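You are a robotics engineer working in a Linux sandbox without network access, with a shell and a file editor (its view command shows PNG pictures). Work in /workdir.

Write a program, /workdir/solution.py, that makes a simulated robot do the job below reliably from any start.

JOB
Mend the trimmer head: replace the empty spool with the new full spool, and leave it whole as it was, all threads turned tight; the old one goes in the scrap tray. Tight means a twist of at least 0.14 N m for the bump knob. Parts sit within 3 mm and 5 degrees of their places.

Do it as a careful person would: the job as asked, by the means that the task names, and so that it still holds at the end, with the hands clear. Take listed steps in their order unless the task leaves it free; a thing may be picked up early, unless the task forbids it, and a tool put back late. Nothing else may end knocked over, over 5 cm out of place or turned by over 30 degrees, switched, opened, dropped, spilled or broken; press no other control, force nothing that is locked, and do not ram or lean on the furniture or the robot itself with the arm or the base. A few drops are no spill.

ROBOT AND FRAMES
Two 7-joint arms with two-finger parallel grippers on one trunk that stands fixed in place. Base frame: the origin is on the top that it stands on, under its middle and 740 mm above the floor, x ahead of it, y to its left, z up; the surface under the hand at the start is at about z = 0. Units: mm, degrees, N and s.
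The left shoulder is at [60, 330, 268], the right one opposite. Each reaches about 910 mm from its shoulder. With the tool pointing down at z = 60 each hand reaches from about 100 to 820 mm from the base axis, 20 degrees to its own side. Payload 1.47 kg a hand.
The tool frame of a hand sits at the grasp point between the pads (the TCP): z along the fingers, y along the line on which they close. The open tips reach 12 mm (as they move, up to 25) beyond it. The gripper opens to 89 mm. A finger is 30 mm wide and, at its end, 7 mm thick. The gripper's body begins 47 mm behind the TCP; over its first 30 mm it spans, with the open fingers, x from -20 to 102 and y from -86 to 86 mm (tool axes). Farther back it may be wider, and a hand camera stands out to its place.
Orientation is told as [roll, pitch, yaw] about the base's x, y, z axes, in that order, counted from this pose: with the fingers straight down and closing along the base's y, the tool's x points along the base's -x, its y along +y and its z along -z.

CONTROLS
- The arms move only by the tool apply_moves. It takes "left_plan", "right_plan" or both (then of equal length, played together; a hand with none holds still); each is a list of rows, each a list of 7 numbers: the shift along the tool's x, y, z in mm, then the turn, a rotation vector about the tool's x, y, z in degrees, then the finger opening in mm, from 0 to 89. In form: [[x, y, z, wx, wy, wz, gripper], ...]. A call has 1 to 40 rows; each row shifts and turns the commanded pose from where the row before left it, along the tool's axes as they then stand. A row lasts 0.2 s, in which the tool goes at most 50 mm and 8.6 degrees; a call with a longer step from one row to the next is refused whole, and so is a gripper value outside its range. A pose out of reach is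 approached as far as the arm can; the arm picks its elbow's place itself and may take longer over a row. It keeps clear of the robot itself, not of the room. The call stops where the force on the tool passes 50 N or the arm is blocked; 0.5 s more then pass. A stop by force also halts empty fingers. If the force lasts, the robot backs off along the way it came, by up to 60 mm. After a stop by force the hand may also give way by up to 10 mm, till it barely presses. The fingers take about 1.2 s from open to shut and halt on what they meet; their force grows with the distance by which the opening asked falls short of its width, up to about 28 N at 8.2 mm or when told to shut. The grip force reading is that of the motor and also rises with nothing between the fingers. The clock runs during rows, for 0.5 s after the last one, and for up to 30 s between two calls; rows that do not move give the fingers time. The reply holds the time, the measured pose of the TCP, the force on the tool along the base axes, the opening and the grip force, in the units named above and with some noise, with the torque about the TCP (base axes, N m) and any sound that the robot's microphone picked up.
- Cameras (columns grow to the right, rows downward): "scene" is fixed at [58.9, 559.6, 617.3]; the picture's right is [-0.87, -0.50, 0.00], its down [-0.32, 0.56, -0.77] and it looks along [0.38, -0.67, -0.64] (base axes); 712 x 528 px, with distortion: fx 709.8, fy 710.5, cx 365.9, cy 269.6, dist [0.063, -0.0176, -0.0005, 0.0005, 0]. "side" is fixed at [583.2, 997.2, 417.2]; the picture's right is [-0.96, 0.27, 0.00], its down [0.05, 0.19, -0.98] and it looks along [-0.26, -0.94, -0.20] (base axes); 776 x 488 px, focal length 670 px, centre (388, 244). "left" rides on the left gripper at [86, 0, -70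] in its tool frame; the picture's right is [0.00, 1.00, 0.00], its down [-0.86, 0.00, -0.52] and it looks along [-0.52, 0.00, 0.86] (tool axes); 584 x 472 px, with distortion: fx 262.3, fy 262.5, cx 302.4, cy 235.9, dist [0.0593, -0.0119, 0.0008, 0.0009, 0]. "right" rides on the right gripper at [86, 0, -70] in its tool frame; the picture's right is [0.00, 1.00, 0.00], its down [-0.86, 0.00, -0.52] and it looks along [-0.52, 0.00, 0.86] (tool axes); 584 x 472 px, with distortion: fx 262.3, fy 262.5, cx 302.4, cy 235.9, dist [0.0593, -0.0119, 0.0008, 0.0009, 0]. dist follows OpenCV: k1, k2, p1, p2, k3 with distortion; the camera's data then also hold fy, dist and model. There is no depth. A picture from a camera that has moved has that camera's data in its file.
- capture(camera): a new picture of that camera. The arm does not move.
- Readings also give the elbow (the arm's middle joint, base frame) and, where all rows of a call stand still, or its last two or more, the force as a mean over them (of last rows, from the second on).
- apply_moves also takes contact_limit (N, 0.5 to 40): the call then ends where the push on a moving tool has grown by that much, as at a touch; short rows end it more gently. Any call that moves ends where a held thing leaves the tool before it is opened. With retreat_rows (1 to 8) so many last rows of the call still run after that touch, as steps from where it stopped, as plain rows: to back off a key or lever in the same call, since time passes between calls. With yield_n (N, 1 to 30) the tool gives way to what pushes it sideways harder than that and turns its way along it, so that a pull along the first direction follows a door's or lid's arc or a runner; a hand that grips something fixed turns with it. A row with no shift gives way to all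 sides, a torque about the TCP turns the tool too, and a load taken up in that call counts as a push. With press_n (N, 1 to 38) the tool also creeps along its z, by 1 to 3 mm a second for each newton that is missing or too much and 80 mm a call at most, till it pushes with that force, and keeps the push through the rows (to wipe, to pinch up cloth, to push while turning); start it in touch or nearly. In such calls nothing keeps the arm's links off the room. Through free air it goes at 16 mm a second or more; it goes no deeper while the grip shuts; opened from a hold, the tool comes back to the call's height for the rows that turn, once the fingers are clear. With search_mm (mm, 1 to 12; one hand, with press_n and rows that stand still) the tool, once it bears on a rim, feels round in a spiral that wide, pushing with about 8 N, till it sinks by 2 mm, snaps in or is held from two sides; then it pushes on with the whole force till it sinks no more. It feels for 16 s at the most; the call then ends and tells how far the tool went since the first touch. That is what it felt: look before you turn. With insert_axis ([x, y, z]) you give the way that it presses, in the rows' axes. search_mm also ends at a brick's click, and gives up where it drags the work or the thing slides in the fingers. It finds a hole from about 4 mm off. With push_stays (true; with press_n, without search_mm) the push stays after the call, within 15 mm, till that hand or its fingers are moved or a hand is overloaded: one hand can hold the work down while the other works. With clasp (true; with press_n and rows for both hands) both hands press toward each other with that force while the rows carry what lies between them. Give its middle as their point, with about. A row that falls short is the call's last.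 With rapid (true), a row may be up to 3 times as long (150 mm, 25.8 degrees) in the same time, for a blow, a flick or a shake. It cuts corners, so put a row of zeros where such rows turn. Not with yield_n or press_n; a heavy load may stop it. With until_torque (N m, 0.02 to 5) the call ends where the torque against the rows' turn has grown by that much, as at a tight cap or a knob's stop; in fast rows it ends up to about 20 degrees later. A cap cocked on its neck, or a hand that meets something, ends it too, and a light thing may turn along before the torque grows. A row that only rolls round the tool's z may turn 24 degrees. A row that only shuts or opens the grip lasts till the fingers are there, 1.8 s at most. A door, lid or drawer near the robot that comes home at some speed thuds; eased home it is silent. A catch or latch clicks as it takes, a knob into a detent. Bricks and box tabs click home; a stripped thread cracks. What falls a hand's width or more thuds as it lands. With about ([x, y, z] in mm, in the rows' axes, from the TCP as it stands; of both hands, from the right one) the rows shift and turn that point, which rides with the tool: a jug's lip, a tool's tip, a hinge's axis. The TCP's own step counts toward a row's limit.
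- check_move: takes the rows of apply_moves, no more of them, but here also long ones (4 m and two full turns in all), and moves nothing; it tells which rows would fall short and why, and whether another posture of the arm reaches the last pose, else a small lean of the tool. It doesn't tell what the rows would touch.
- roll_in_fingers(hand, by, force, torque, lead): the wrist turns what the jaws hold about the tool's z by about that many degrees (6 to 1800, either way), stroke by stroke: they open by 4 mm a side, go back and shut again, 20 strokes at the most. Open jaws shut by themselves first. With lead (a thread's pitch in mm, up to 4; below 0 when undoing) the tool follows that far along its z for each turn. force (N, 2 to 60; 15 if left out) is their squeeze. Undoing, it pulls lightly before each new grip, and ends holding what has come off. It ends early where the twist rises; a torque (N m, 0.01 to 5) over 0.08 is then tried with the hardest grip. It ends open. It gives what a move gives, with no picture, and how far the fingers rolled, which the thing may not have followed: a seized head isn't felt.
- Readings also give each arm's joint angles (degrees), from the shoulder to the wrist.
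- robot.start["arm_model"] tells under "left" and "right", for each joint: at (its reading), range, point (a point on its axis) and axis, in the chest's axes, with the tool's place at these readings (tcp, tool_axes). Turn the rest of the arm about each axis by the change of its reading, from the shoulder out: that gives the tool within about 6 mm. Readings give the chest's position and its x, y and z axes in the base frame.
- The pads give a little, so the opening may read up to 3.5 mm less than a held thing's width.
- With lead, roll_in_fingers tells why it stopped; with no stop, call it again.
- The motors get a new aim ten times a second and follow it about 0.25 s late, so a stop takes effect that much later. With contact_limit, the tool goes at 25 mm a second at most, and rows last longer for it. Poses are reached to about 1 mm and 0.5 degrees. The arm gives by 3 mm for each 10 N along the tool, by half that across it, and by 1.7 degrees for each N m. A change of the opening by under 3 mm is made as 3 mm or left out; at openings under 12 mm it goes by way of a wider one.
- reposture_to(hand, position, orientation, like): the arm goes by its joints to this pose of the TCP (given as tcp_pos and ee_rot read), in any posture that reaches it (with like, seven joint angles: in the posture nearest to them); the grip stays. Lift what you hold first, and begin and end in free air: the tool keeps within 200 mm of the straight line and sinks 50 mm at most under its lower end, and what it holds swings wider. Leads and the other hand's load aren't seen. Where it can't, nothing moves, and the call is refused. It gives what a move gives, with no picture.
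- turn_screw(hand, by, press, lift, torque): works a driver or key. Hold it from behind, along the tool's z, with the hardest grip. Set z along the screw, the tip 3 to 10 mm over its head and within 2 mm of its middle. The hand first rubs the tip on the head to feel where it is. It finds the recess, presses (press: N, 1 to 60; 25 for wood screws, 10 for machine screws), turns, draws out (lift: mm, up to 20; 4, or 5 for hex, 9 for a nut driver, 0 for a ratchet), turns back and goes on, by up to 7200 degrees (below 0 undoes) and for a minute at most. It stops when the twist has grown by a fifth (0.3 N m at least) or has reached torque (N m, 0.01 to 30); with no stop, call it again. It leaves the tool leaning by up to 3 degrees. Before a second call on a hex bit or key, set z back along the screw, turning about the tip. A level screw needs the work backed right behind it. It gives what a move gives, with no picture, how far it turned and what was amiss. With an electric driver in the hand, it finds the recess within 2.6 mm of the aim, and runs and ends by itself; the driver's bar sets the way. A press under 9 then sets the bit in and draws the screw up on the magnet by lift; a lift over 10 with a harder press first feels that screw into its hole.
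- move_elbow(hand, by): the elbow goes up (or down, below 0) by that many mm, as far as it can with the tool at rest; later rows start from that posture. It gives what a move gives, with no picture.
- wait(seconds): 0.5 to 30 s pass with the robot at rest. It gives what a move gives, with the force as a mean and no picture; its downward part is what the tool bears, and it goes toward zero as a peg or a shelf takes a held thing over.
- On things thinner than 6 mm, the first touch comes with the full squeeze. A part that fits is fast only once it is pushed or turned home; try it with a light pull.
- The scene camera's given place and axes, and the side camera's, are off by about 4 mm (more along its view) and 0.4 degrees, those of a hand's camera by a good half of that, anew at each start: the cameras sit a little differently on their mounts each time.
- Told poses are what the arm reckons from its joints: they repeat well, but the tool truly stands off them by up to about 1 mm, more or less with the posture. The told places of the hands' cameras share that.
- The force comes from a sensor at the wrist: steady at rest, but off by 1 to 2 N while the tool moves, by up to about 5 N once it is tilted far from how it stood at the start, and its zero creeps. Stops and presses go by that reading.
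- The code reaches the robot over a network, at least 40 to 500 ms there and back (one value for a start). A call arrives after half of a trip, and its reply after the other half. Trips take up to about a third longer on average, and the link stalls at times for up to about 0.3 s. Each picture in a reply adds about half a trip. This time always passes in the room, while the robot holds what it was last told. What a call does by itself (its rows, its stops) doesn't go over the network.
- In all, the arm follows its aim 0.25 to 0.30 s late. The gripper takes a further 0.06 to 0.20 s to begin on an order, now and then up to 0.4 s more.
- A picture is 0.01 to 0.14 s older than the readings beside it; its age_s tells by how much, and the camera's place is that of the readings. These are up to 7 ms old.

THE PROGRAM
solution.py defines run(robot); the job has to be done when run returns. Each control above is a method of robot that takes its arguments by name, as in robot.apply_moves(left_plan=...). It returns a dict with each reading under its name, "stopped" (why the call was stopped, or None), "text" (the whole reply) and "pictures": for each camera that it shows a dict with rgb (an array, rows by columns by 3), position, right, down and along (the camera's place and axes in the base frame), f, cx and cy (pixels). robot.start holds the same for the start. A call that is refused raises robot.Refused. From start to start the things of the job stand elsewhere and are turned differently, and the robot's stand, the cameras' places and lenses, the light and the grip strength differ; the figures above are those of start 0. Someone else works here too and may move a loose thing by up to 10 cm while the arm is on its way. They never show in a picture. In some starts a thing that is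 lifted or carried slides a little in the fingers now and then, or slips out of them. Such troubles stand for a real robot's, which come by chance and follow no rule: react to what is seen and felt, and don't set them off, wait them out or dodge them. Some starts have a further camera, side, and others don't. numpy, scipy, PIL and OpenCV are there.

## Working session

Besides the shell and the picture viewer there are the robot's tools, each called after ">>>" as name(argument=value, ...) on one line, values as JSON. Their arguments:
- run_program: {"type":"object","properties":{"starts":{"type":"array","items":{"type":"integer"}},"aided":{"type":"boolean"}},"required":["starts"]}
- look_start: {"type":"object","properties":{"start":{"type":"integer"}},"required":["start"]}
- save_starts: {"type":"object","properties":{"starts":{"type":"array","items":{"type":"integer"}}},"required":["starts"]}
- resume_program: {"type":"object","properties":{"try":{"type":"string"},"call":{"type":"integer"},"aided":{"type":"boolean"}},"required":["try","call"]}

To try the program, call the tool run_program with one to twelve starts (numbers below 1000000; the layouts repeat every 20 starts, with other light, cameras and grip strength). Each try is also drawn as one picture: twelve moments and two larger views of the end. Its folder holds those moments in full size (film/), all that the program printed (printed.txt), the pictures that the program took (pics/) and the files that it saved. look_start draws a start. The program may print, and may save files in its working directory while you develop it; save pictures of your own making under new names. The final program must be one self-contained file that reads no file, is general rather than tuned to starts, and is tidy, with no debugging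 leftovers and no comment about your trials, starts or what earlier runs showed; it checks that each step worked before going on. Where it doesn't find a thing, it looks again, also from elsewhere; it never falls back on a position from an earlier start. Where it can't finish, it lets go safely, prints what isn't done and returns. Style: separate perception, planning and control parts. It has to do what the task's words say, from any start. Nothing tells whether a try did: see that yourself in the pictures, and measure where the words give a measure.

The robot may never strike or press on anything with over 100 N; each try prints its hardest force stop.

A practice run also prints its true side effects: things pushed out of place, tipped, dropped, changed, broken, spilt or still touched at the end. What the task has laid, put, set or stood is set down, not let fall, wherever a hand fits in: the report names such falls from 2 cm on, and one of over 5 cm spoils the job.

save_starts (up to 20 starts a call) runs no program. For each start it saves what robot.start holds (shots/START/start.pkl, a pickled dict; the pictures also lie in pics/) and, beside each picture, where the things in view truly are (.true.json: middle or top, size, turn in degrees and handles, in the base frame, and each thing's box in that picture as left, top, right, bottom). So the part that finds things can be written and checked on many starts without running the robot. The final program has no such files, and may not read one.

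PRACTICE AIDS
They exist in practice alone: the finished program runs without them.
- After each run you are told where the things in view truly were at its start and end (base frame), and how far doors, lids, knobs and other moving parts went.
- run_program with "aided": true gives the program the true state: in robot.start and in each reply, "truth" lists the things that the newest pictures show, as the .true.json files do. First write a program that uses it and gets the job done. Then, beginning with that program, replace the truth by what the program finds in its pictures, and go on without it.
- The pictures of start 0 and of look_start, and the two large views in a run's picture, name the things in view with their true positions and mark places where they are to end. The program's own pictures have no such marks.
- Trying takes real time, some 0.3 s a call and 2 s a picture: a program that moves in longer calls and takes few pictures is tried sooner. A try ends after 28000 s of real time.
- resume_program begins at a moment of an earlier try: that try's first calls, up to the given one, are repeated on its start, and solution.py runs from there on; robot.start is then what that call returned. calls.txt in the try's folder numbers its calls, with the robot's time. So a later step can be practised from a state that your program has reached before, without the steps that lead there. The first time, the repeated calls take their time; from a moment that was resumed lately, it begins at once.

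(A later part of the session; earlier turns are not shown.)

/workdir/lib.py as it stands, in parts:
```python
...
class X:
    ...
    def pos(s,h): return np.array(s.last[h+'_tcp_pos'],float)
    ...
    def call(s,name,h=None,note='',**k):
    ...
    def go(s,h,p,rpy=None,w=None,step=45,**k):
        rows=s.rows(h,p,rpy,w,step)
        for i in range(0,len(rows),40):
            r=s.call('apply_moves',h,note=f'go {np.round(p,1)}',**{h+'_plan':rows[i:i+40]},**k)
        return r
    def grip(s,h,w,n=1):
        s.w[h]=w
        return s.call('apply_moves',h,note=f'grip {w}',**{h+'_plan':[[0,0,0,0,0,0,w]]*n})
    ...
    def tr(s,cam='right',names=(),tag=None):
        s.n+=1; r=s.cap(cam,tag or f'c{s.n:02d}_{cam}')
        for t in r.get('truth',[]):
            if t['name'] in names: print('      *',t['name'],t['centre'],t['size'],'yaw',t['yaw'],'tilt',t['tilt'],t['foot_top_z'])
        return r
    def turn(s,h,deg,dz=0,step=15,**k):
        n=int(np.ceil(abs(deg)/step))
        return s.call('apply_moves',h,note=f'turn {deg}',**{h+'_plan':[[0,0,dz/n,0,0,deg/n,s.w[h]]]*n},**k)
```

View /workdir/v/a.png

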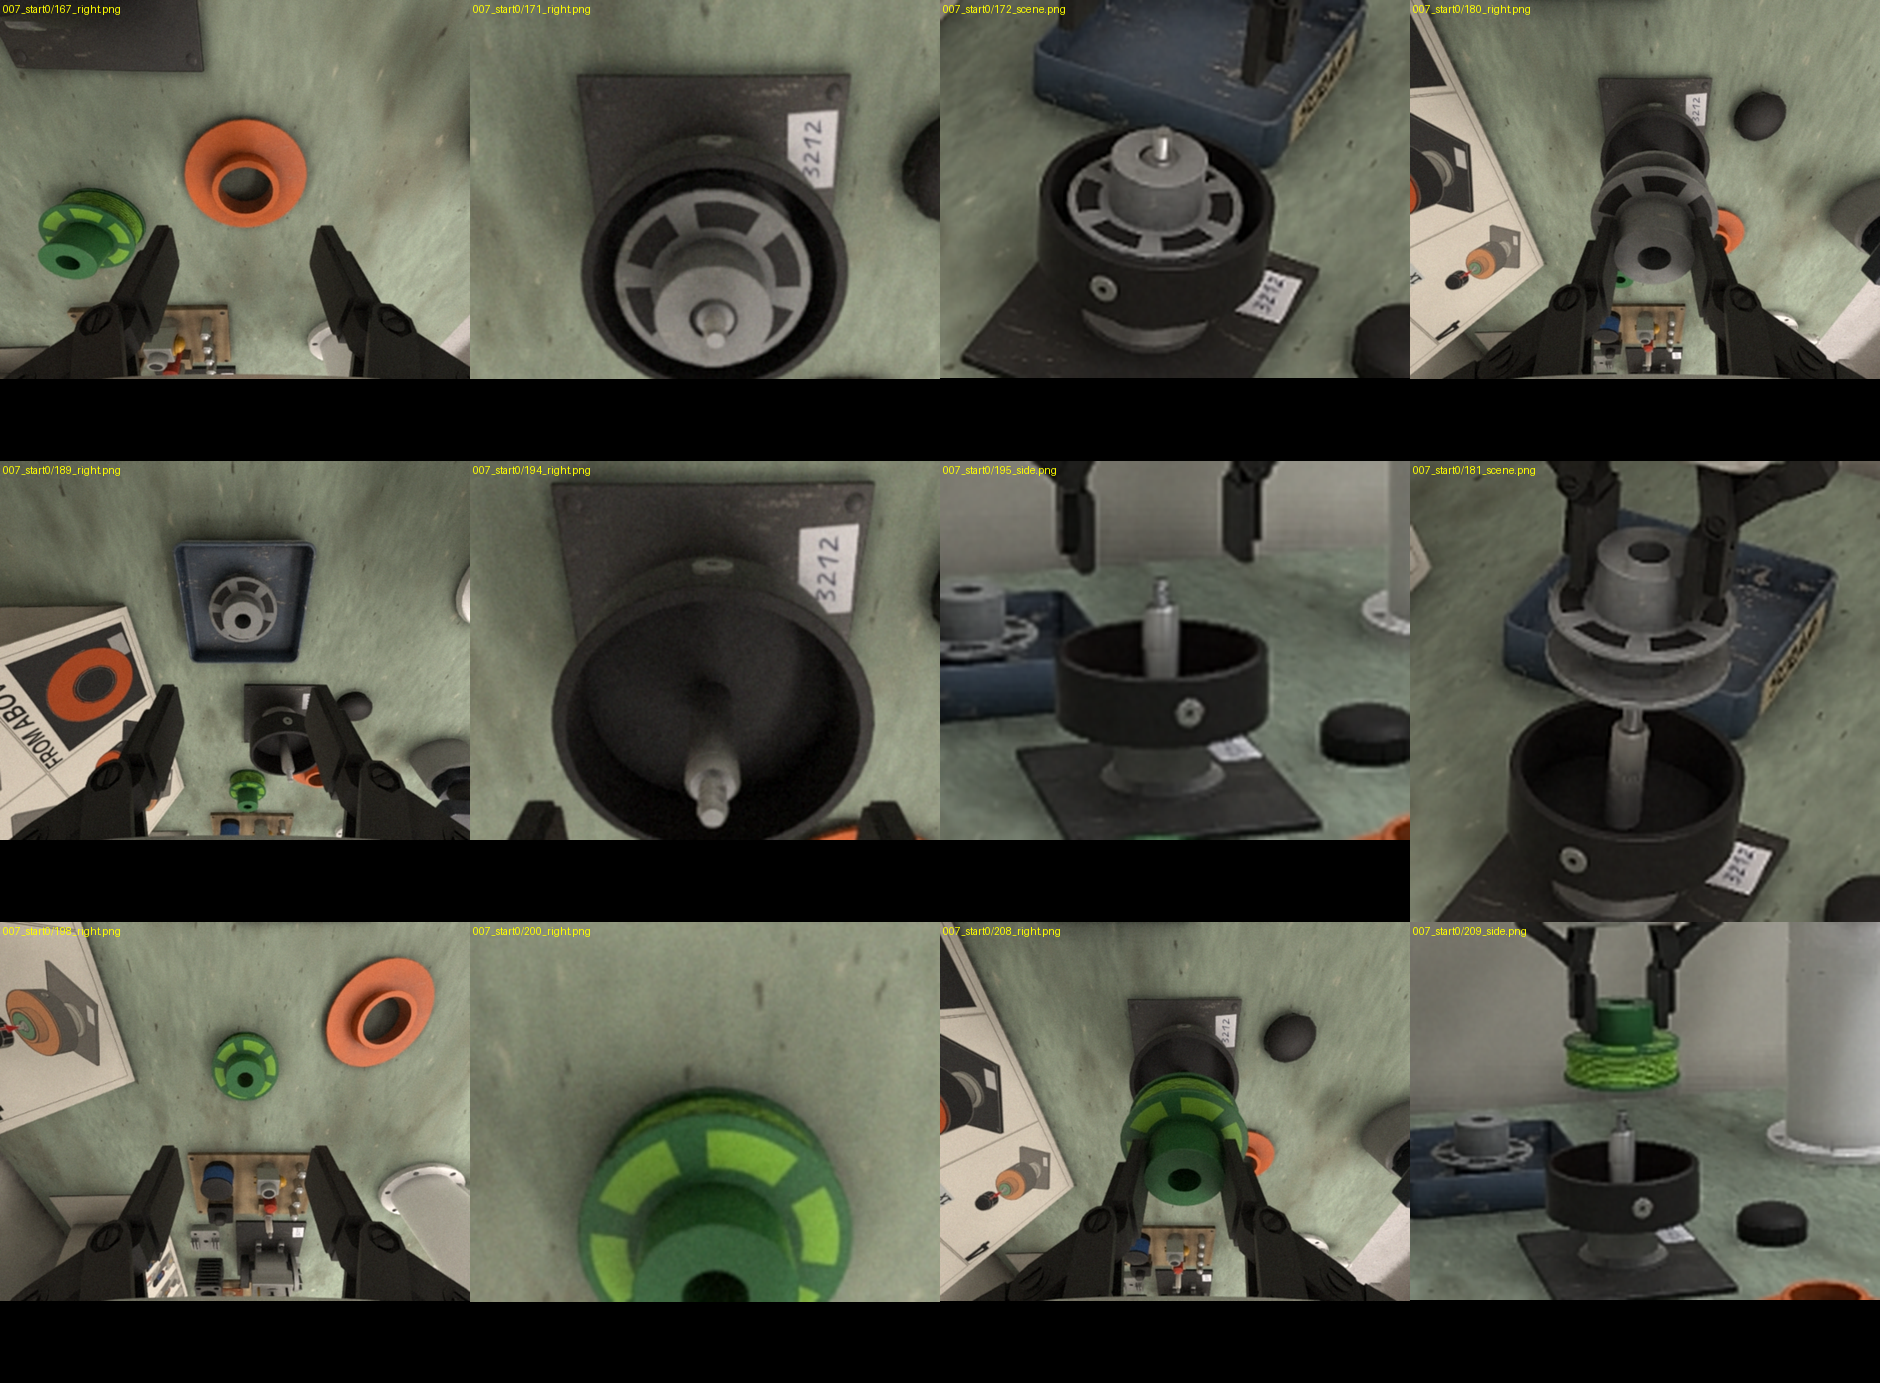

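```bash
cd /workdir; cat > solution.py <<'E'
import sys; sys.path.insert(0,'/workdir')
import numpy as np
from lib import X
def run(robot):
    x=X(robot)
    H=np.array([308,-100,0.]); Y=[0,0,90]; C=np.array([220,52,0.]); K=np.array([191,-130,0.])
    x.go('right',H+[0,0,170],Y)
    r=x.go('right',H+[0,0,90],Y,step=4,contact_limit=6); print(r['stopped'])
    x.tr('right',['full spool'])
    x.grip('right',75)
    x.go('right',H+[0,0,170],Y); x.tr('right',['full spool'])
    x.go('right',C+[0,0,170],Y)
    x.go('right',C+[0,0,33],Y,step=30)
    x.grip('right',0)
    x.go('right',C+[0,0,170],Y); x.tr('right',['spool cover'])
    x.go('right',H+[0,0,170],Y)
    x.go('right',H+[0,0,135],Y); x.tr('right',['spool cover'])
    x.go('right',H+[0,0,95],Y,step=3,contact_limit=4); x.tr('right',['spool cover'])
    for i in range(7):
        r=x.call('apply_moves','right',right_plan=[[0,0,1.5,0,0,0,0]]*1+[[0,0,0,0,0,0,0]]*2)
        if r['right_force'][2]>20: break
    x.tr('right',['spool cover'])
    x.grip('right',75)
    x.go('right',H+[0,0,170],Y); x.tr('right',['spool cover','full spool'])
    x.go('right',K+[0,0,170],Y)
    x.go('right',K+[0,0,27],Y,step=30)
    x.grip('right',0)
    x.go('right',K+[0,0,170],Y); x.tr('right',['bump knob'])
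    x.go('right',H+[0,0,170],Y)
    x.go('right',H+[0,0,170],[0,0,200])
    x.go('right',H+[0,0,145],[0,0,300]); x.tr('right',['bump knob'])
E
```

```text
(no output)
```

>>> resume_program(try="007_start0", call=175, aided=true)

```text
start 0: the program ran to its end; ended at 258 s after 35 calls; force stops 0; side effects: th knob is still touched; picture: runs/008_start0/film.png
truly, at the start (base frame, mm): full spool middle [361.0, 102.0, 26.0], turned -158.0 degrees; spool cover middle [308.0, -100.0, 81.0], turned -90.0 degrees; bump knob middle [308.0, -100.0, 108.0], turned -90.0 degrees; scrap top [368.0, -300.0, 4.0], turned -90.0 degrees; scrap tray middle [368.0, -300.0, 16.0], turned -90.0 degrees; trimmer head leaflet middle [604.0, -84.0, 133.0], turned -88.0 degrees; air filter pod middle [404.0, 285.0, 28.0], turned -90.0 degrees
truly, at the end (base frame, mm): full spool middle [309.0, -100.0, 70.0], turned -159.0 degrees; spool cover middle [308.0, -100.0, 81.0], turned -90.0 degrees; bump knob middle [308.0, -100.0, 129.0], turned -90.0 degrees; empty spool middle [369.0, -300.0, 30.0], turned -91.0 degrees; scrap top [368.0, -300.0, 4.0], turned -90.0 degrees; scrap tray middle [368.0, -300.0, 16.0], turned -90.0 degrees; trimmer head leaflet middle [604.0, -84.0, 133.0], turned -88.0 degrees; carburetor middle [322.0, 279.0, 32.0], turned -90.0 degrees; plug cap middle [320.0, 327.0, 30.0], turned -90.0 degrees; air filter pod middle [404.0, 285.0, 28.0], turned -90.0 degrees; small spark plug middle [320.0, 371.0, 39.0], turned -90.0 degrees; cap nut middle [272.0, 271.0, 20.0], turned -90.0 degrees; cap nut middle [272.0, 307.0, 20.0], turned -90.0 degrees; cap nut middle [272.0, 343.0, 20.0], turned -90.0 degrees; reed block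 middle [404.0, 367.0, 28.0], turned -90.0 degrees; cap nut middle [272.0, 379.0, 20.0], turned -90.0 degrees
2.4 g 28.1 stopped in row 14 (right hand): the force on the tool changed by as much as was asked; the
      * spool cover [308.0, -100.0, 82.0] [104.0, 101.0, 26.0] yaw -90.0 tilt 0 [69.0, 96.0]
apply_moves t=233.8 [307.9, -98.9, 102.6] [0.0, -0.2, 89.7] F [-2.1, 1.7, 2.5] T [-0.06, 0.11, -0.01] w 52.4 g 27.6 
apply_moves t=235.0 [308.1, -98.7, 102.5] [0.1, -0.1, 89.7] F [-3.9, 0.9, 7.6] T [-0.12, 0.23, -0.02] w 52.4 g 27.4 
apply_moves t=236.2 [308.2, -98.6, 102.4] [0.1, -0.1, 89.7] F [-5.3, 0.2, 10.5] T [-0.15, 0.24, -0.01] w 52.4 g 27.3 
apply_moves t=237.4 [308.4, -98.5, 102.1] [0.1, -0.1, 89.7] F [-7.2, -1.4, 15.8] T [-0.17, 0.31, -0.02] w 52.4 g 27.4 
apply_moves t=238.7 [308.3, -98.5, 102.1] [0.1, -0.1, 89.7] F [-6.5, -1.4, 17.4] T [-0.17, 0.3, -0.01] w 52.4 g 28.0 
apply_moves t=239.9 [308.4, -98.3, 102.0] [0.1, -0.1, 89.7] F [-9.3, -3.6, 21.0] T [-0.14, 0.31, -0.03] w 52.4 g 27.5 
      * spool cover [309.0, -100.0, 82.0] [104.0, 101.0, 26.0] yaw -90.0 tilt 0 [69.0, 95.0]
grip 75 t=242.1 [307.5, -98.7, 101.1] [0.2, -0.1, 89.7] F [0.0, 0.1, 0.0] T [-0.02, 0.0, -0.01] w 74.8 g 0.1 
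    TXT ['heard: snap']
go [ 308. -100.  170.] t=243.1 [308.8, -100.4, 163.2] [-0.3, -0.4, 90.1] F [0.2, -0.3, 0.6] T [0.04, 0.03, -0.01] w 74.8 g 0.1 
      * full spool [309.0, -100.0, 70.0] [78.0, 78.0, 51.0] yaw -159.0 tilt 0 [44.0, 95.0]
      * spool cover [308.0, -100.0, 81.0] [104.0, 101.0, 26.0] yaw -90.0 tilt 0 [68.0, 94.0]
go [ 191. -130.  170.] t=244.5 [191.2, -130.6, 168.8] [-0.3, 0.2, 90.2] F [0.6, -0.5, 0.2] T [0.07, 0.09, -0.01] w 74.8 g 0.0 
go [ 191. -130.   27.] t=246.1 [189.0, -131.1, 28.5] [0.1, 0.2, 89.6] F [-4.1, -2.0, 8.1] T [0.2, -0.91, -0.09] w 74.8 g 0.4 
grip 0 t=248.1 [189.9, -130.4, 28.4] [0.1, 0.1, 89.7] F [0.9, -0.1, 3.5] T [-0.03, -0.06, 0.0] w 50.0 g 27.2 
go [ 191. -130.  170.] t=249.5 [191.2, -129.9, 168.5] [0.4, 0.3, 90.0] F [0.3, 0.2, -0.3] T [-0.04, 0.06, -0.02] w 50.0 g 27.6 
      * bump knob [191.0, -130.0, 152.0] [50.0, 50.0, 23.0] yaw 60.0 tilt 0 [140.0, 164.0]
go [ 308. -100.  170.] t=250.9 [308.4, -99.5, 170.7] [0.1, -0.2, 90.1] F [-0.4, -0.8, -0.7] T [0.11, -0.07, 0.0] w 50.0 g 27.4 
go [ 308. -100.  170.] t=254.3 [307.9, -98.9, 170.1] [0.2, 0.3, -160.0] F [0.3, 0.1, -0.3] T [-0.02, 0.05, -0.01] w 50.0 g 27.5 
go [ 308. -100.  145.] t=257.6 [307.9, -100.5, 145.5] [0.2, 0.1, -60.1] F [0.0, 0.1, 0.1] T [-0.02, 0.0, -0.01] w 50.0 g 27.0 
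      * bump knob [308.0, -100.0, 129.0] [50.0, 50.0, 23.0] yaw -90.0 tilt 0 [117.0, 140.0]
```

```bash
cd /workdir; R=$(ls -d runs/* | tail -1); echo $R; cut -c1-250 $R/printed.txt | head -28 ; ls $R/pics | grep png | tr '\n' ' '; tail -1 $R/calls.txt 
```

```text
runs/008_start0
go [ 308. -100.  170.] t=211.1 [308.5, -99.5, 170.8] [0.2, 0.0, 89.9] F [0.1, 0.0, -0.8] T [0.0, 0.04, 0.0] w 41.6 g 27.8 
go [ 308. -100.   90.] t=215.7 [308.2, -99.5, 101.3] [0.2, 0.0, 89.9] F [0.0, 0.0, 0.4] T [0.01, 0.01, -0.02] w 41.6 g 28.3 stopped in row 20 (right hand): the force on the tool changed by as much as was asked; the
stopped in row 20 (right hand): the force on the tool changed by as much as was asked; the commanded pose now lies on the row's line, as far along as the tool got
      * full spool [309.0, -100.0, 70.0] [78.0, 78.0, 51.0] yaw -159.0 tilt 0 [44.0, 95.0]
grip 75 t=217.3 [308.2, -99.5, 101.3] [0.2, 0.0, 89.9] F [-0.1, 0.1, 0.5] T [-0.01, -0.01, -0.01] w 74.8 g 0.0 
go [ 308. -100.  170.] t=218.3 [307.2, -100.2, 170.5] [-0.6, 0.1, 89.9] F [0.4, 0.4, 0.1] T [-0.06, 0.06, -0.01] w 74.8 g 0.1 
      * full spool [309.0, -100.0, 70.0] [78.0, 78.0, 51.0] yaw -159.0 tilt 0 [44.0, 95.0]
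go [220.  52. 170.] t=220.7 [220.4, 51.2, 169.9] [0.2, 0.1, 90.0] F [0.2, 0.0, 0.2] T [-0.01, 0.04, -0.01] w 74.8 g 0.0 
go [220.  52.  33.] t=223.1 [219.3, 52.7, 33.1] [0.1, 0.1, 90.0] F [0.3, -0.1, 0.4] T [0.01, 0.06, -0.01] w 74.8 g 0.0 
grip 0 t=225.1 [219.3, 52.8, 33.2] [0.2, 0.1, 90.0] F [0.5, 0.2, 0.1] T [-0.02, 0.06, 0.0] w 52.4 g 27.7 
go [220.  52. 170.] t=226.5 [219.6, 51.4, 169.9] [-0.1, -0.2, 90.1] F [0.4, 0.0, 0.0] T [0.02, 0.07, -0.01] w 52.4 g 27.6 
      * spool cover [220.0, 50.0, 150.0] [104.0, 101.0, 26.0] yaw -90.0 tilt 0 [137.0, 164.0]
go [ 308. -100.  170.] t=228.1 [308.2, -100.4, 169.6] [-0.1, -0.3, 90.1] F [0.3, -0.2, 0.0] T [0.02, 0.05, -0.01] w 52.4 g 27.7 
go [ 308. -100.  135.] t=228.9 [308.1, -99.5, 135.6] [0.0, 0.4, 90.1] F [0.2, 0.1, -0.2] T [-0.02, 0.01, -0.01] w 52.4 g 27.5 
      * spool cover [308.0, -101.0, 115.0] [104.0, 101.0, 26.0] yaw -90.0 tilt 0 [102.0, 129.0]
go [ 308. -100.   95.] t=232.4 [307.8, -98.7, 102.7] [0.0, -0.2, 89.6] F [-0.5, 0.2, 0.8] T [-0.04, 0.04, -0.01] w 52.4 g 28.1 stopped in row 14 (right hand): the force on the tool changed by as much as was asked; the
      * spool cover [308.0, -100.0, 82.0] [104.0, 101.0, 26.0] yaw -90.0 tilt 0 [69.0, 96.0]
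apply_moves t=233.8 [307.9, -98.9, 102.6] [0.0, -0.2, 89.7] F [-2.1, 1.7, 2.5] T [-0.06, 0.11, -0.01] w 52.4 g 27.6 
apply_moves t=235.0 [308.1, -98.7, 102.5] [0.1, -0.1, 89.7] F [-3.9, 0.9, 7.6] T [-0.12, 0.23, -0.02] w 52.4 g 27.4 
apply_moves t=236.2 [308.2, -98.6, 102.4] [0.1, -0.1, 89.7] F [-5.3, 0.2, 10.5] T [-0.15, 0.24, -0.01] w 52.4 g 27.3 
apply_moves t=237.4 [308.4, -98.5, 102.1] [0.1, -0.1, 89.7] F [-7.2, -1.4, 15.8] T [-0.17, 0.31, -0.02] w 52.4 g 27.4 
apply_moves t=238.7 [308.3, -98.5, 102.1] [0.1, -0.1, 89.7] F [-6.5, -1.4, 17.4] T [-0.17, 0.3, -0.01] w 52.4 g 28.0 
apply_moves t=239.9 [308.4, -98.3, 102.0] [0.1, -0.1, 89.7] F [-9.3, -3.6, 21.0] T [-0.14, 0.31, -0.03] w 52.4 g 27.5 
      * spool cover [309.0, -100.0, 82.0] [104.0, 101.0, 26.0] yaw -90.0 tilt 0 [69.0, 95.0]
grip 75 t=242.1 [307.5, -98.7, 101.1] [0.2, -0.1, 89.7] F [0.0, 0.1, 0.0] T [-0.02, 0.0, -0.01] w 74.8 g 0.1 
    TXT ['heard: snap']
go [ 308. -100.  170.] t=243.1 [308.8, -100.4, 163.2] [-0.3, -0.4, 90.1] F [0.2, -0.3, 0.6] T [0.04, 0.03, -0.01] w 74.8 g 0.1 
      * full spool [309.0, -100.0, 70.0] [78.0, 78.0, 51.0] yaw -159.0 tilt 0 [44.0, 95.0]
212_side.png 215_right.png 219_right.png 224_right.png 227_right.png 230_right.png 237_right.png 240_right.png 246_right.png 250_right.png 210 257.6 s capture
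```

```bash
cd /workdir; cat > solution.py <<'E'
import sys; sys.path.insert(0,'/workdir')
import numpy as np
from lib import X
def run(robot):
    x=X(robot)
    H=np.array([308,-100,0.])
    x.go('right',H+[0,0,120],[0,0,300],step=2,contact_limit=3); x.tr('right',['bump knob'])
    for s in range(10):
        r=x.turn('right',270,dz=1.25*270/360,step=15,press_n=4,until_torque=0.08); x.tr('right',['bump knob'])
        if r['stopped']: print(r['stopped']); break
        x.grip('right',64)
        p=x.pos('right')
        x.turn('right',-270,step=23)
        x.grip('right',0)
    for i in range(5):
        r=x.turn('right',4,step=2); x.tr('right',['bump knob'])
        if abs(r['right_ft_torque'][2])>0.24: break
E
```

```text
(no output)
```

>>> resume_program(try="008_start0", call=210, aided=true)

```text
start 0: the program ran to its end; ended at 356 s after 49 calls; force stops 0; side effects: th cover is still touched; th knob is still touched; picture: runs/009_start0/film.png
truly, at the start (base frame, mm): full spool middle [361.0, 102.0, 26.0], turned -158.0 degrees; spool cover middle [308.0, -100.0, 81.0], turned -90.0 degrees; bump knob middle [308.0, -100.0, 108.0], turned -90.0 degrees; scrap top [368.0, -300.0, 4.0], turned -90.0 degrees; scrap tray middle [368.0, -300.0, 16.0], turned -90.0 degrees; trimmer head leaflet middle [604.0, -84.0, 133.0], turned -88.0 degrees; air filter pod middle [404.0, 285.0, 28.0], turned -90.0 degrees
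truly, at the end (base frame, mm): full spool middle [309.0, -100.0, 70.0], turned -159.0 degrees; spool cover middle [308.0, -100.0, 81.0], turned -93.0 degrees; bump knob middle [308.0, -100.0, 109.0], turned 158.0 degrees; empty spool middle [369.0, -300.0, 30.0], turned -91.0 degrees; scrap top [368.0, -300.0, 4.0], turned -90.0 degrees; scrap tray middle [368.0, -300.0, 16.0], turned -90.0 degrees; trimmer head leaflet middle [604.0, -84.0, 133.0], turned -88.0 degrees; carburetor middle [322.0, 279.0, 32.0], turned -90.0 degrees; plug cap middle [320.0, 327.0, 30.0], turned -90.0 degrees; air filter pod middle [404.0, 285.0, 28.0], turned -90.0 degrees; small spark plug middle [320.0, 371.0, 39.0], turned -90.0 degrees; cap nut middle [272.0, 271.0, 20.0], turned -90.0 degrees; cap nut middle [272.0, 307.0, 20.0], turned -90.0 degrees; cap nut middle [272.0, 343.0, 20.0], turned -90.0 degrees; reed block middle [404.0, 367.0, 28.0], turned -90.0 degrees; cap nut middle [272.0, 379.0, 20.0], turned -90.0 degrees
.2, -99.7, 119.7] [0.1, -0.1, 30.1] F [-1.4, 1.8, 4.5] T [-0.07, 0.01, 0.01] w 50.0 g 27.1 
      * bump knob [308.0, -100.0, 109.0] [50.0, 50.0, 23.0] yaw 89.0 tilt 0 [98.0, 121.0]
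grip 64 t=332.3 [308.2, -99.7, 119.7] [0.0, 0.0, 29.9] F [-0.1, 0.1, 0.0] T [-0.02, -0.01, -0.01] w 64.0 g 0.1 
turn -270 t=335.6 [307.8, -101.1, 117.8] [-0.4, -0.1, -59.8] F [-0.1, -0.2, 0.4] T [0.02, -0.01, -0.01] w 64.0 g 0.1 
grip 0 t=337.5 [307.8, -100.9, 118.1] [-0.4, -0.2, -59.8] F [-0.1, -0.1, 0.3] T [0.0, -0.01, -0.05] w 50.0 g 27.4 
turn 270 t=342.6 [308.1, -99.9, 117.1] [0.0, 0.0, 30.2] F [0.2, 3.3, 2.1] T [-0.1, -0.01, 0.01] w 50.0 g 27.1 
      * bump knob [308.0, -100.0, 109.0] [50.0, 50.0, 23.0] yaw 179.0 tilt 0 [97.0, 120.0]
grip 64 t=343.9 [307.8, -100.9, 116.1] [0.0, 0.0, 30.2] F [0.1, -0.1, 0.2] T [0.01, 0.01, -0.02] w 63.6 g 0.0 
turn -270 t=347.1 [307.9, -100.9, 115.7] [-0.1, 0.0, -59.7] F [0.2, -0.5, 0.3] T [0.07, 0.02, 0.0] w 63.6 g 0.1 
grip 0 t=349.0 [307.9, -100.9, 116.6] [-0.1, 0.0, -59.7] F [-1.1, -1.4, 3.2] T [0.04, 0.03, -0.02] w 50.0 g 26.8 
turn 270 t=349.9 [307.8, -101.1, 116.6] [-0.1, -0.1, -60.9] F [-0.4, 0.1, 0.2] T [0.04, -0.02, -0.12] w 50.0 g 27.2 stopped in row 2 (right hand): the torque grew by the amount asked; the commanded pose is 
      * bump knob [308.0, -100.0, 109.0] [50.0, 50.0, 23.0] yaw 178.0 tilt 0 [97.0, 120.0]
stopped in row 2 (right hand): the torque grew by the amount asked; the commanded pose is now the measured one
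turn 4 t=351.1 [307.8, -101.2, 116.6] [-0.1, -0.1, -64.4] F [0.5, -0.6, 0.5] T [0.02, 0.03, 0.04] w 50.0 g 26.6 
      * bump knob [308.0, -100.0, 109.0] [50.0, 50.0, 23.0] yaw 174.0 tilt 0 [97.0, 120.0]
turn 4 t=352.2 [307.7, -101.2, 116.6] [-0.1, -0.1, -68.3] F [-0.1, 0.0, 0.1] T [-0.02, 0.0, 0.11] w 50.0 g 26.6 
      * bump knob [308.0, -100.0, 109.0] [50.0, 50.0, 23.0] yaw 170.0 tilt 0 [97.0, 120.0]
turn 4 t=353.4 [307.7, -101.2, 116.5] [-0.1, -0.1, -72.3] F [-0.2, 0.3, 0.3] T [-0.03, 0.02, 0.11] w 50.0 g 26.6 
      * bump knob [308.0, -100.0, 109.0] [50.0, 50.0, 23.0] yaw 166.0 tilt 0 [97.0, 120.0]
turn 4 t=354.6 [307.6, -101.2, 116.5] [-0.1, -0.1, -76.3] F [0.1, -0.7, 0.3] T [0.07, -0.01, 0.12] w 50.0 g 26.9 
      * bump knob [308.0, -100.0, 109.0] [50.0, 50.0, 23.0] yaw 162.0 tilt 0 [97.0, 120.0]
turn 4 t=355.8 [307.6, -101.2, 116.5] [-0.1, -0.1, -80.2] F [-0.1, -0.3, 0.5] T [0.02, -0.01, 0.16] w 50.0 g 26.5 
      * bump knob [308.0, -100.0, 109.0] [50.0, 50.0, 23.0] yaw 158.0 tilt 0 [97.0, 120.0]
```

```bash
cd /workdir; R=$(ls -d runs/* | tail -1); echo $R; cut -c1-250 $R/printed.txt | grep -v "^grip 64" | head -44 ; tail -1 $R/calls.txt 
```

```text
runs/009_start0
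go [ 308. -100.  120.] t=260.0 [307.5, -100.2, 132.0] [-0.2, 0.0, -60.0] F [-0.1, 0.0, 0.9] T [0.0, -0.02, -0.02] w 50.0 g 27.2 stopped in row 9 (right hand): the force on the tool changed by as much as was asked; the 
      * bump knob [308.0, -100.0, 115.0] [50.0, 50.0, 23.0] yaw -90.0 tilt 0 [104.0, 127.0]
turn 270 t=266.4 [307.8, -100.1, 131.2] [-0.1, 0.1, 29.7] F [-3.1, 1.3, 3.3] T [0.02, 0.0, 0.01] w 50.0 g 27.3 
      * bump knob [308.0, -100.0, 114.0] [50.0, 50.0, 23.0] yaw 0.0 tilt 0 [103.0, 126.0]
turn -270 t=271.6 [307.9, -100.5, 130.2] [-0.1, -0.2, -59.5] F [0.4, 0.1, 0.3] T [-0.01, 0.08, -0.01] w 64.0 g 0.1 
grip 0 t=273.6 [307.8, -100.5, 130.3] [-0.2, -0.2, -59.8] F [0.1, -0.2, 0.6] T [0.02, 0.04, -0.04] w 50.0 g 26.8 
turn 270 t=280.2 [307.9, -100.2, 129.2] [0.1, 0.2, 29.9] F [-2.9, 1.9, 3.3] T [0.02, -0.05, 0.01] w 50.0 g 27.1 
      * bump knob [308.0, -100.0, 113.0] [50.0, 50.0, 23.0] yaw 90.0 tilt 0 [102.0, 125.0]
turn -270 t=284.9 [308.0, -100.7, 128.1] [-0.5, -0.2, -59.6] F [0.3, -0.2, 0.0] T [0.02, 0.04, -0.01] w 64.0 g 0.1 
grip 0 t=286.8 [308.2, -100.7, 128.2] [-0.5, -0.2, -59.7] F [0.2, -0.4, 0.4] T [0.06, 0.04, -0.01] w 50.0 g 26.4 
turn 270 t=292.4 [308.3, -99.8, 127.2] [0.1, 0.2, 29.9] F [-0.8, 2.3, 4.1] T [0.12, -0.06, 0.01] w 50.0 g 27.6 
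      * bump knob [308.0, -100.0, 112.0] [50.0, 50.0, 23.0] yaw 179.0 tilt 0 [101.0, 124.0]
turn -270 t=297.2 [307.4, -100.8, 125.1] [-0.1, 0.0, -59.7] F [-0.2, -0.2, 0.0] T [0.03, -0.02, -0.03] w 64.0 g 0.0 
grip 0 t=299.2 [307.7, -100.5, 125.3] [-0.1, 0.0, -59.9] F [-0.1, 0.3, 0.5] T [-0.03, -0.02, -0.03] w 50.0 g 27.5 
turn 270 t=305.8 [307.7, -99.9, 124.4] [0.0, 0.0, 30.0] F [-3.9, 0.5, 6.4] T [-0.04, 0.04, 0.02] w 50.0 g 27.3 
      * bump knob [308.0, -100.0, 111.0] [50.0, 50.0, 23.0] yaw -91.0 tilt 0 [100.0, 123.0]
turn -270 t=310.6 [307.7, -100.8, 122.8] [-0.1, -0.2, -59.7] F [-0.1, -0.1, 0.3] T [0.0, -0.02, -0.02] w 64.0 g 0.0 
grip 0 t=312.6 [307.9, -100.8, 123.0] [-0.1, -0.1, -59.9] F [0.1, 0.0, 0.4] T [0.01, -0.01, -0.02] w 50.0 g 27.0 
turn 270 t=317.7 [308.0, -99.9, 122.3] [0.0, 0.0, 30.1] F [-0.9, 3.3, 1.6] T [-0.06, 0.03, 0.0] w 50.0 g 27.5 
      * bump knob [308.0, -100.0, 110.0] [50.0, 50.0, 23.0] yaw -1.0 tilt 0 [99.0, 122.0]
turn -270 t=322.3 [308.0, -101.1, 120.5] [-0.2, 0.0, -59.8] F [0.1, 0.0, 0.1] T [0.01, 0.01, 0.0] w 64.0 g 0.1 
grip 0 t=324.3 [308.0, -101.0, 120.6] [-0.3, -0.1, -59.7] F [0.0, -0.1, 0.7] T [0.01, 0.01, -0.01] w 50.0 g 26.8 
turn 270 t=330.5 [308.2, -99.7, 119.7] [0.1, -0.1, 30.1] F [-1.4, 1.8, 4.5] T [-0.07, 0.01, 0.01] w 50.0 g 27.1 
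      * bump knob [308.0, -100.0, 109.0] [50.0, 50.0, 23.0] yaw 89.0 tilt 0 [98.0, 121.0]
turn -270 t=335.6 [307.8, -101.1, 117.8] [-0.4, -0.1, -59.8] F [-0.1, -0.2, 0.4] T [0.02, -0.01, -0.01] w 64.0 g 0.1 
grip 0 t=337.5 [307.8, -100.9, 118.1] [-0.4, -0.2, -59.8] F [-0.1, -0.1, 0.3] T [0.0, -0.01, -0.05] w 50.0 g 27.4 
turn 270 t=342.6 [308.1, -99.9, 117.1] [0.0, 0.0, 30.2] F [0.2, 3.3, 2.1] T [-0.1, -0.01, 0.01] w 50.0 g 27.1 
      * bump knob [308.0, -100.0, 109.0] [50.0, 50.0, 23.0] yaw 179.0 tilt 0 [97.0, 120.0]
turn -270 t=347.1 [307.9, -100.9, 115.7] [-0.1, 0.0, -59.7] F [0.2, -0.5, 0.3] T [0.07, 0.02, 0.0] w 63.6 g 0.1 
grip 0 t=349.0 [307.9, -100.9, 116.6] [-0.1, 0.0, -59.7] F [-1.1, -1.4, 3.2] T [0.04, 0.03, -0.02] w 50.0 g 26.8 
turn 270 t=349.9 [307.8, -101.1, 116.6] [-0.1, -0.1, -60.9] F [-0.4, 0.1, 0.2] T [0.04, -0.02, -0.12] w 50.0 g 27.2 stopped in row 2 (right hand): the torque grew by the amount asked; the commanded pose is 
      * bump knob [308.0, -100.0, 109.0] [50.0, 50.0, 23.0] yaw 178.0 tilt 0 [97.0, 120.0]
stopped in row 2 (right hand): the torque grew by the amount asked; the commanded pose is now the measured one
turn 4 t=351.1 [307.8, -101.2, 116.6] [-0.1, -0.1, -64.4] F [0.5, -0.6, 0.5] T [0.02, 0.03, 0.04] w 50.0 g 26.6 
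      * bump knob [308.0, -100.0, 109.0] [50.0, 50.0, 23.0] yaw 174.0 tilt 0 [97.0, 120.0]
turn 4 t=352.2 [307.7, -101.2, 116.6] [-0.1, -0.1, -68.3] F [-0.1, 0.0, 0.1] T [-0.02, 0.0, 0.11] w 50.0 g 26.6 
      * bump knob [308.0, -100.0, 109.0] [50.0, 50.0, 23.0] yaw 170.0 tilt 0 [97.0, 120.0]
turn 4 t=353.4 [307.7, -101.2, 116.5] [-0.1, -0.1, -72.3] F [-0.2, 0.3, 0.3] T [-0.03, 0.02, 0.11] w 50.0 g 26.6 
      * bump knob [308.0, -100.0, 109.0] [50.0, 50.0, 23.0] yaw 166.0 tilt 0 [97.0, 120.0]
turn 4 t=354.6 [307.6, -101.2, 116.5] [-0.1, -0.1, -76.3] F [0.1, -0.7, 0.3] T [0.07, -0.01, 0.12] w 50.0 g 26.9 
      * bump knob [308.0, -100.0, 109.0] [50.0, 50.0, 23.0] yaw 162.0 tilt 0 [97.0, 120.0]
turn 4 t=355.8 [307.6, -101.2, 116.5] [-0.1, -0.1, -80.2] F [-0.1, -0.3, 0.5] T [0.02, -0.01, 0.16] w 50.0 g 26.5 
      * bump knob [308.0, -100.0, 109.0] [50.0, 50.0, 23.0] yaw 158.0 tilt 0 [97.0, 120.0]
259 355.8 s capture
```

```bash
cd /workdir; cat > solution.py <<'E'
import sys; sys.path.insert(0,'/workdir')
import numpy as np
from lib import X
def run(robot):
    x=X(robot)
    H=np.array([308,-100,0.]); Y=[0,0,90]
    for d in [(1.5,0),(0,2),(-2.5,0),(2.5,2.5),(0,-5)]:
        print('=== offset',d)
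        P=H+[*d,0]
        x.go('right',P+[0,0,172],Y)
        r=x.go('right',P+[0,0,95],Y,step=4,contact_limit=4)
        x.tr('right',['full spool'])
        if x.pos('right')[2]>106:
            r=x.call('apply_moves','right',right_plan=[[0,0,0,0,0,0,0]]*3,press_n=8,search_mm=6)
            print(r['stopped']); x.tr('right',['full spool'])
        p=x.pos('right'); p[2]=180
        x.go('right',p,step=15)
E
```

```text
(no output)
```

>>> resume_program(try="007_start0", call=175, aided=true)

```text
start 0: the program ran to its end; ended at 302 s after 30 calls; force stops 0; side effects: th spool is still touched; picture: runs/010_start0/film.png
truly, at the start (base frame, mm): full spool middle [361.0, 102.0, 26.0], turned -158.0 degrees; spool cover middle [308.0, -100.0, 81.0], turned -90.0 degrees; bump knob middle [308.0, -100.0, 108.0], turned -90.0 degrees; scrap top [368.0, -300.0, 4.0], turned -90.0 degrees; scrap tray middle [368.0, -300.0, 16.0], turned -90.0 degrees; trimmer head leaflet middle [604.0, -84.0, 133.0], turned -88.0 degrees; air filter pod middle [404.0, 285.0, 28.0], turned -90.0 degrees
truly, at the end (base frame, mm): full spool middle [308.0, -99.0, 150.0], turned -164.0 degrees; spool cover middle [220.0, 52.0, 13.0], turned -90.0 degrees; bump knob middle [191.0, -130.0, 12.0], turned 60.0 degrees; empty spool middle [369.0, -300.0, 30.0], turned -91.0 degrees; scrap tray middle [368.0, -300.0, 16.0], turned -90.0 degrees; trimmer head leaflet middle [604.0, -84.0, 133.0], turned -88.0 degrees; carburetor middle [322.0, 279.0, 32.0], turned -90.0 degrees; plug cap middle [320.0, 327.0, 30.0], turned -90.0 degrees; air filter pod middle [404.0, 285.0, 28.0], turned -90.0 degrees; small spark plug middle [320.0, 371.0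, 39.0], turned -90.0 degrees; cap nut middle [272.0, 271.0, 20.0], turned -90.0 degrees; cap nut middle [272.0, 307.0, 20.0], turned -90.0 degrees; cap nut middle [272.0, 343.0, 20.0], turned -90.0 degrees; reed block middle [404.0, 367.0, 28.0], turned -90.0 degrees; cap nut middle [272.0, 379.0, 20.0], turned -90.0 degrees
t hand): it sank and bears again, or is held from two sides; the commanded pose is now the measured one
      * full spool [307.0, -100.0, 70.0] [78.0, 78.0, 51.0] yaw -164.0 tilt 0 [44.0, 95.0]
go [306.9 -99.3 180. ] t=278.5 [306.6, -99.3, 180.1] [-0.2, -0.1, 90.0] F [0.3, -0.1, -0.7] T [0.02, 0.05, -0.02] w 40.8 g 28.2 
=== offset (2.5, 2.5)
go [310.5 -97.5 172. ] t=279.3 [310.0, -97.2, 171.9] [-0.2, -0.1, 90.0] F [0.2, -0.2, -0.4] T [0.02, 0.03, -0.01] w 40.8 g 28.0 
go [310.5 -97.5  95. ] t=281.4 [310.1, -97.5, 151.1] [-0.2, -0.1, 90.0] F [-0.6, -0.2, -0.1] T [-0.03, 0.03, -0.01] w 40.8 g 28.3 stopped in row 8 (right hand): the force on the tool changed by as much as was asked; the 
      * full spool [311.0, -98.0, 121.0] [78.0, 78.0, 51.0] yaw -164.0 tilt 0 [95.0, 147.0]
apply_moves t=286.9 [308.1, -99.0, 99.7] [0.0, 0.0, 90.0] F [-0.1, -0.3, 0.5] T [0.0, 0.01, -0.01] w 40.8 g 28.0 stopped in row 3 (right hand): it sank and bears again, or is held from two sides; the com
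    TXT ['the right tool went since the first touch: [-1.1, -0.7, -48.9]']
stopped in row 3 (right hand): it sank and bears again, or is held from two sides; the commanded pose is now the measured one
      * full spool [308.0, -99.0, 70.0] [78.0, 78.0, 51.0] yaw -164.0 tilt 0 [44.0, 95.0]
go [308.1 -99.  180. ] t=288.9 [307.4, -99.2, 180.1] [0.1, 0.0, 90.0] F [0.1, -0.1, -0.7] T [-0.01, 0.03, -0.02] w 40.8 g 27.6 
=== offset (0, -5)
go [ 308. -105.  172.] t=289.7 [308.8, -105.4, 171.8] [-0.2, -0.2, 90.0] F [-0.2, -0.4, -0.5] T [0.06, -0.04, -0.01] w 40.8 g 28.2 
go [ 308. -105.   95.] t=291.8 [307.9, -104.6, 151.7] [-0.2, -0.2, 90.0] F [-0.4, 0.3, 1.2] T [0.02, 0.07, -0.01] w 40.8 g 28.1 stopped in row 7 (right hand): the force on the tool changed by as much as was asked; the 
      * full spool [309.0, -105.0, 122.0] [78.0, 78.0, 51.0] yaw -164.0 tilt 0 [96.0, 147.0]
apply_moves t=300.0 [307.8, -99.2, 99.5] [-0.4, -0.7, 89.8] F [-0.1, -0.7, 0.6] T [0.04, -0.01, -0.02] w 40.8 g 28.3 stopped in row 3 (right hand): it sank and bears again, or is held from two sides; the com
    TXT ['the right tool went since the first touch: [-0.2, 5.4, -52.0]']
stopped in row 3 (right hand): it sank and bears again, or is held from two sides; the commanded pose is now the measured one
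      * full spool [308.0, -99.0, 70.0] [78.0, 78.0, 51.0] yaw -164.0 tilt 0 [44.0, 95.0]
go [307.8 -99.2 180. ] t=302.0 [307.7, -99.0, 179.9] [-0.3, -0.8, 89.7] F [-0.1, 0.1, 0.1] T [0.0, -0.02, -0.01] w 40.8 g 28.1
```

```bash
cd /workdir; R=$(ls -d runs/* | tail -1); echo $R; cut -c1-330 $R/printed.txt | grep -v "17[2]\. *\]\|180\. *\]" | head -24
cat > solution.py <<'E'
import sys; sys.path.insert(0,'/workdir')
import numpy as np
from lib import X
def run(robot):
    x=X(robot)
    H=np.array([308,-100,0.]); Y=[0,0,300]
    for d in [(1.5,0),(0,2),(-2.5,0),(2.5,2.5),(0,-5)]:
        print('=== offset',d)
        P=H+[*d,0]
        x.go('right',P+[0,0,143],Y)
        r=x.go('right',P+[0,0,125],Y,step=2,contact_limit=3)
        x.tr('right',['bump knob'])
        if x.pos('right')[2]>133:
            r=x.call('apply_moves','right',right_plan=[[0,0,0,0,0,0,0]]*3,press_n=6,search_mm=6)
            print(r['stopped']); x.tr('right',['bump knob'])
        p=x.pos('right'); p[2]=146
        x.go('right',p,step=5)
E
```

```text
runs/010_start0
=== offset (1.5, 0)
go [ 309.5 -100.    95. ] t=213.2 [309.2, -99.4, 151.2] [0.1, 0.0, 89.9] F [0.1, -0.2, -0.6] T [0.02, 0.03, -0.01] w 41.6 g 28.3 stopped in row 7 (right hand): the force on the tool changed by as much as was asked; the 
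      * full spool [310.0, -100.0, 119.0] [78.0, 78.0, 51.0] yaw -159.0 tilt 0 [94.0, 145.0]
apply_moves t=235.5 [307.3, -98.6, 99.9] [-0.1, 0.2, 92.5] F [3.9, -10.1, 8.4] T [-0.04, -0.05, 0.04] w 40.8 g 28.0 
    TXT ['the right tool went since the first touch: [-0.9, 0.7, -1.3]']
None
      * full spool [308.0, -99.0, 70.0] [78.0, 78.0, 51.0] yaw -161.0 tilt 0 [44.0, 95.0]
=== offset (0, 2)
go [308. -98.  95.] t=240.6 [308.2, -98.2, 149.3] [-0.1, 0.1, 90.1] F [0.3, -0.3, -0.8] T [0.03, 0.06, -0.01] w 40.8 g 27.5 stopped in row 8 (right hand): the force on the tool changed by as much as was asked; the 
      * full spool [309.0, -99.0, 119.0] [78.0, 78.0, 51.0] yaw -163.0 tilt 0 [93.0, 145.0]
apply_moves t=261.9 [306.7, -99.4, 99.6] [0.2, -0.5, 88.8] F [6.3, -7.0, 8.2] T [-0.01, -0.05, 0.02] w 40.8 g 28.0 
    TXT ['the right tool went since the first touch: [-1.0, -0.4, -0.3]']
None
      * full spool [307.0, -100.0, 70.0] [78.0, 78.0, 51.0] yaw -165.0 tilt 0 [44.0, 95.0]
=== offset (-2.5, 0)
go [ 305.5 -100.    95. ] t=268.3 [306.5, -100.0, 122.1] [-0.4, -0.2, 89.8] F [1.4, 0.6, -0.9] T [0.05, -0.02, -0.01] w 40.8 g 28.1 stopped in row 15 (right hand): the force on the tool changed by as much as was asked; the
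      * full spool [307.0, -100.0, 92.0] [78.0, 78.0, 51.0] yaw -164.0 tilt 1 [66.0, 118.0]
apply_moves t=276.5 [306.9, -99.3, 99.6] [-0.1, -0.1, 90.0] F [0.9, -1.2, 0.7] T [0.05, 0.12, 0.01] w 40.8 g 27.7 stopped in row 3 (right hand): it sank and bears again, or is held from two sides; the com
    TXT ['the right tool went since the first touch: [-0.1, 0.9, 0.0]']
stopped in row 3 (right hand): it sank and bears again, or is held from two sides; the commanded pose is now the measured one
      * full spool [307.0, -100.0, 70.0] [78.0, 78.0, 51.0] yaw -164.0 tilt 0 [44.0, 95.0]
=== offset (2.5, 2.5)
go [310.5 -97.5  95. ] t=281.4 [310.1, -97.5, 151.1] [-0.2, -0.1, 90.0] F [-0.6, -0.2, -0.1] T [-0.03, 0.03, -0.01] w 40.8 g 28.3 stopped in row 8 (right hand): the force on the tool changed by as much as was asked; the 
      * full spool [311.0, -98.0, 121.0] [78.0, 78.0, 51.0] yaw -164.0 tilt 0 [95.0, 147.0]
```

>>> resume_program(try="008_start0", call=210, aided=true)

```text
start 0: the program ran to its end; ended at 304 s after 30 calls; force stops 0; side effects: th knob is still touched; picture: runs/011_start0/film.png
truly, at the start (base frame, mm): full spool middle [361.0, 102.0, 26.0], turned -158.0 degrees; spool cover middle [308.0, -100.0, 81.0], turned -90.0 degrees; bump knob middle [308.0, -100.0, 108.0], turned -90.0 degrees; scrap top [368.0, -300.0, 4.0], turned -90.0 degrees; scrap tray middle [368.0, -300.0, 16.0], turned -90.0 degrees; trimmer head leaflet middle [604.0, -84.0, 133.0], turned -88.0 degrees; air filter pod middle [404.0, 285.0, 28.0], turned -90.0 degrees
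truly, at the end (base frame, mm): full spool middle [309.0, -100.0, 70.0], turned -159.0 degrees; spool cover middle [308.0, -100.0, 81.0], turned -90.0 degrees; bump knob middle [308.0, -100.0, 128.0], turned -89.0 degrees; empty spool middle [369.0, -300.0, 30.0], turned -91.0 degrees; scrap top [368.0, -300.0, 4.0], turned -90.0 degrees; scrap tray middle [368.0, -300.0, 16.0], turned -90.0 degrees; trimmer head leaflet middle [604.0, -84.0, 133.0], turned -88.0 degrees; carburetor middle [322.0, 279.0, 32.0], turned -90.0 degrees; plug cap middle [320.0, 327.0, 30.0], turned -90.0 degrees; air filter pod middle [404.0, 285.0, 28.0], turned -90.0 degrees; small spark plug middle [320.0, 371.0, 39.0], turned -90.0 degrees; cap nut middle [272.0, 271.0, 20.0], turned -90.0 degrees; cap nut middle [272.0, 307.0, 20.0], turned -90.0 degrees; cap nut middle [272.0, 343.0, 20.0], turned -90.0 degrees; reed block middle [404.0, 367.0, 28.0], turned -90.0 degrees; cap nut middle [272.0, 379.0, 20.0], turned -90.0 degrees
and): it sank and bears again, or is held from two sides; the commanded pose is now the measured one
      * bump knob [308.0, -100.0, 115.0] [50.0, 50.0, 23.0] yaw -89.0 tilt 0 [104.0, 127.0]
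go [ 307.6 -100.4  146. ] t=284.8 [307.4, -100.5, 146.1] [0.2, 0.1, -60.2] F [0.0, -0.3, -0.1] T [0.04, 0.01, -0.01] w 50.0 g 27.8 
=== offset (2.5, 2.5)
go [310.5 -97.5 143. ] t=285.6 [310.9, -97.0, 142.4] [0.2, 0.1, -60.2] F [0.3, 0.0, 0.1] T [0.01, 0.04, -0.01] w 50.0 g 27.8 
go [310.5 -97.5 125. ] t=287.3 [310.3, -97.3, 138.1] [0.2, 0.1, -60.2] F [-0.2, -0.1, 0.7] T [-0.02, 0.01, 0.0] w 50.0 g 27.9 stopped in row 5 (right hand): the force on the tool changed by as much as was asked; the 
      * bump knob [311.0, -97.0, 121.0] [50.0, 50.0, 23.0] yaw -89.0 tilt 0 [109.0, 132.0]
apply_moves t=293.8 [307.6, -100.3, 132.8] [0.0, 0.1, -59.8] F [0.5, 0.4, 0.6] T [0.04, -0.07, -0.01] w 50.0 g 27.9 stopped in row 3 (right hand): it sank and bears again, or is held from two sides; the com
    TXT ['the right tool went since the first touch: [-3.3, -3.4, -5.2]']
stopped in row 3 (right hand): it sank and bears again, or is held from two sides; the commanded pose is now the measured one
      * bump knob [308.0, -100.0, 115.0] [50.0, 50.0, 23.0] yaw -89.0 tilt 0 [104.0, 127.0]
go [ 307.6 -100.3  146. ] t=295.2 [307.8, -100.2, 146.1] [-0.1, 0.1, -59.8] F [0.3, -0.2, -0.4] T [0.02, 0.05, -0.02] w 50.0 g 27.7 
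=== offset (0, -5)
go [ 308. -105.  143.] t=296.0 [308.2, -104.9, 142.9] [0.0, 0.1, -59.8] F [0.2, -0.4, -0.5] T [0.06, 0.04, -0.02] w 50.0 g 27.2 
go [ 308. -105.  125.] t=297.5 [307.9, -104.8, 138.3] [0.0, 0.1, -59.8] F [0.3, -0.1, 0.7] T [0.05, 0.01, -0.01] w 50.0 g 27.7 stopped in row 4 (right hand): the force on the tool changed by as much as was asked; the 
      * bump knob [308.0, -104.0, 121.0] [50.0, 50.0, 23.0] yaw -89.0 tilt 0 [109.0, 132.0]
apply_moves t=302.6 [307.7, -100.4, 133.0] [0.3, 0.2, -60.0] F [0.6, 0.4, 0.9] T [0.07, -0.02, -0.01] w 50.0 g 27.5 stopped in row 3 (right hand): it sank and bears again, or is held from two sides; the com
    TXT ['the right tool went since the first touch: [-0.8, 3.8, -5.0]']
stopped in row 3 (right hand): it sank and bears again, or is held from two sides; the commanded pose is now the measured one
      * bump knob [308.0, -100.0, 115.0] [50.0, 50.0, 23.0] yaw -89.0 tilt 0 [104.0, 127.0]
go [ 307.7 -100.4  146. ] t=303.9 [307.3, -100.6, 145.8] [0.3, 0.2, -60.0] F [0.2, -0.1, -0.3] T [0.0, 0.04, -0.01] w 50.0 g 27.4
```

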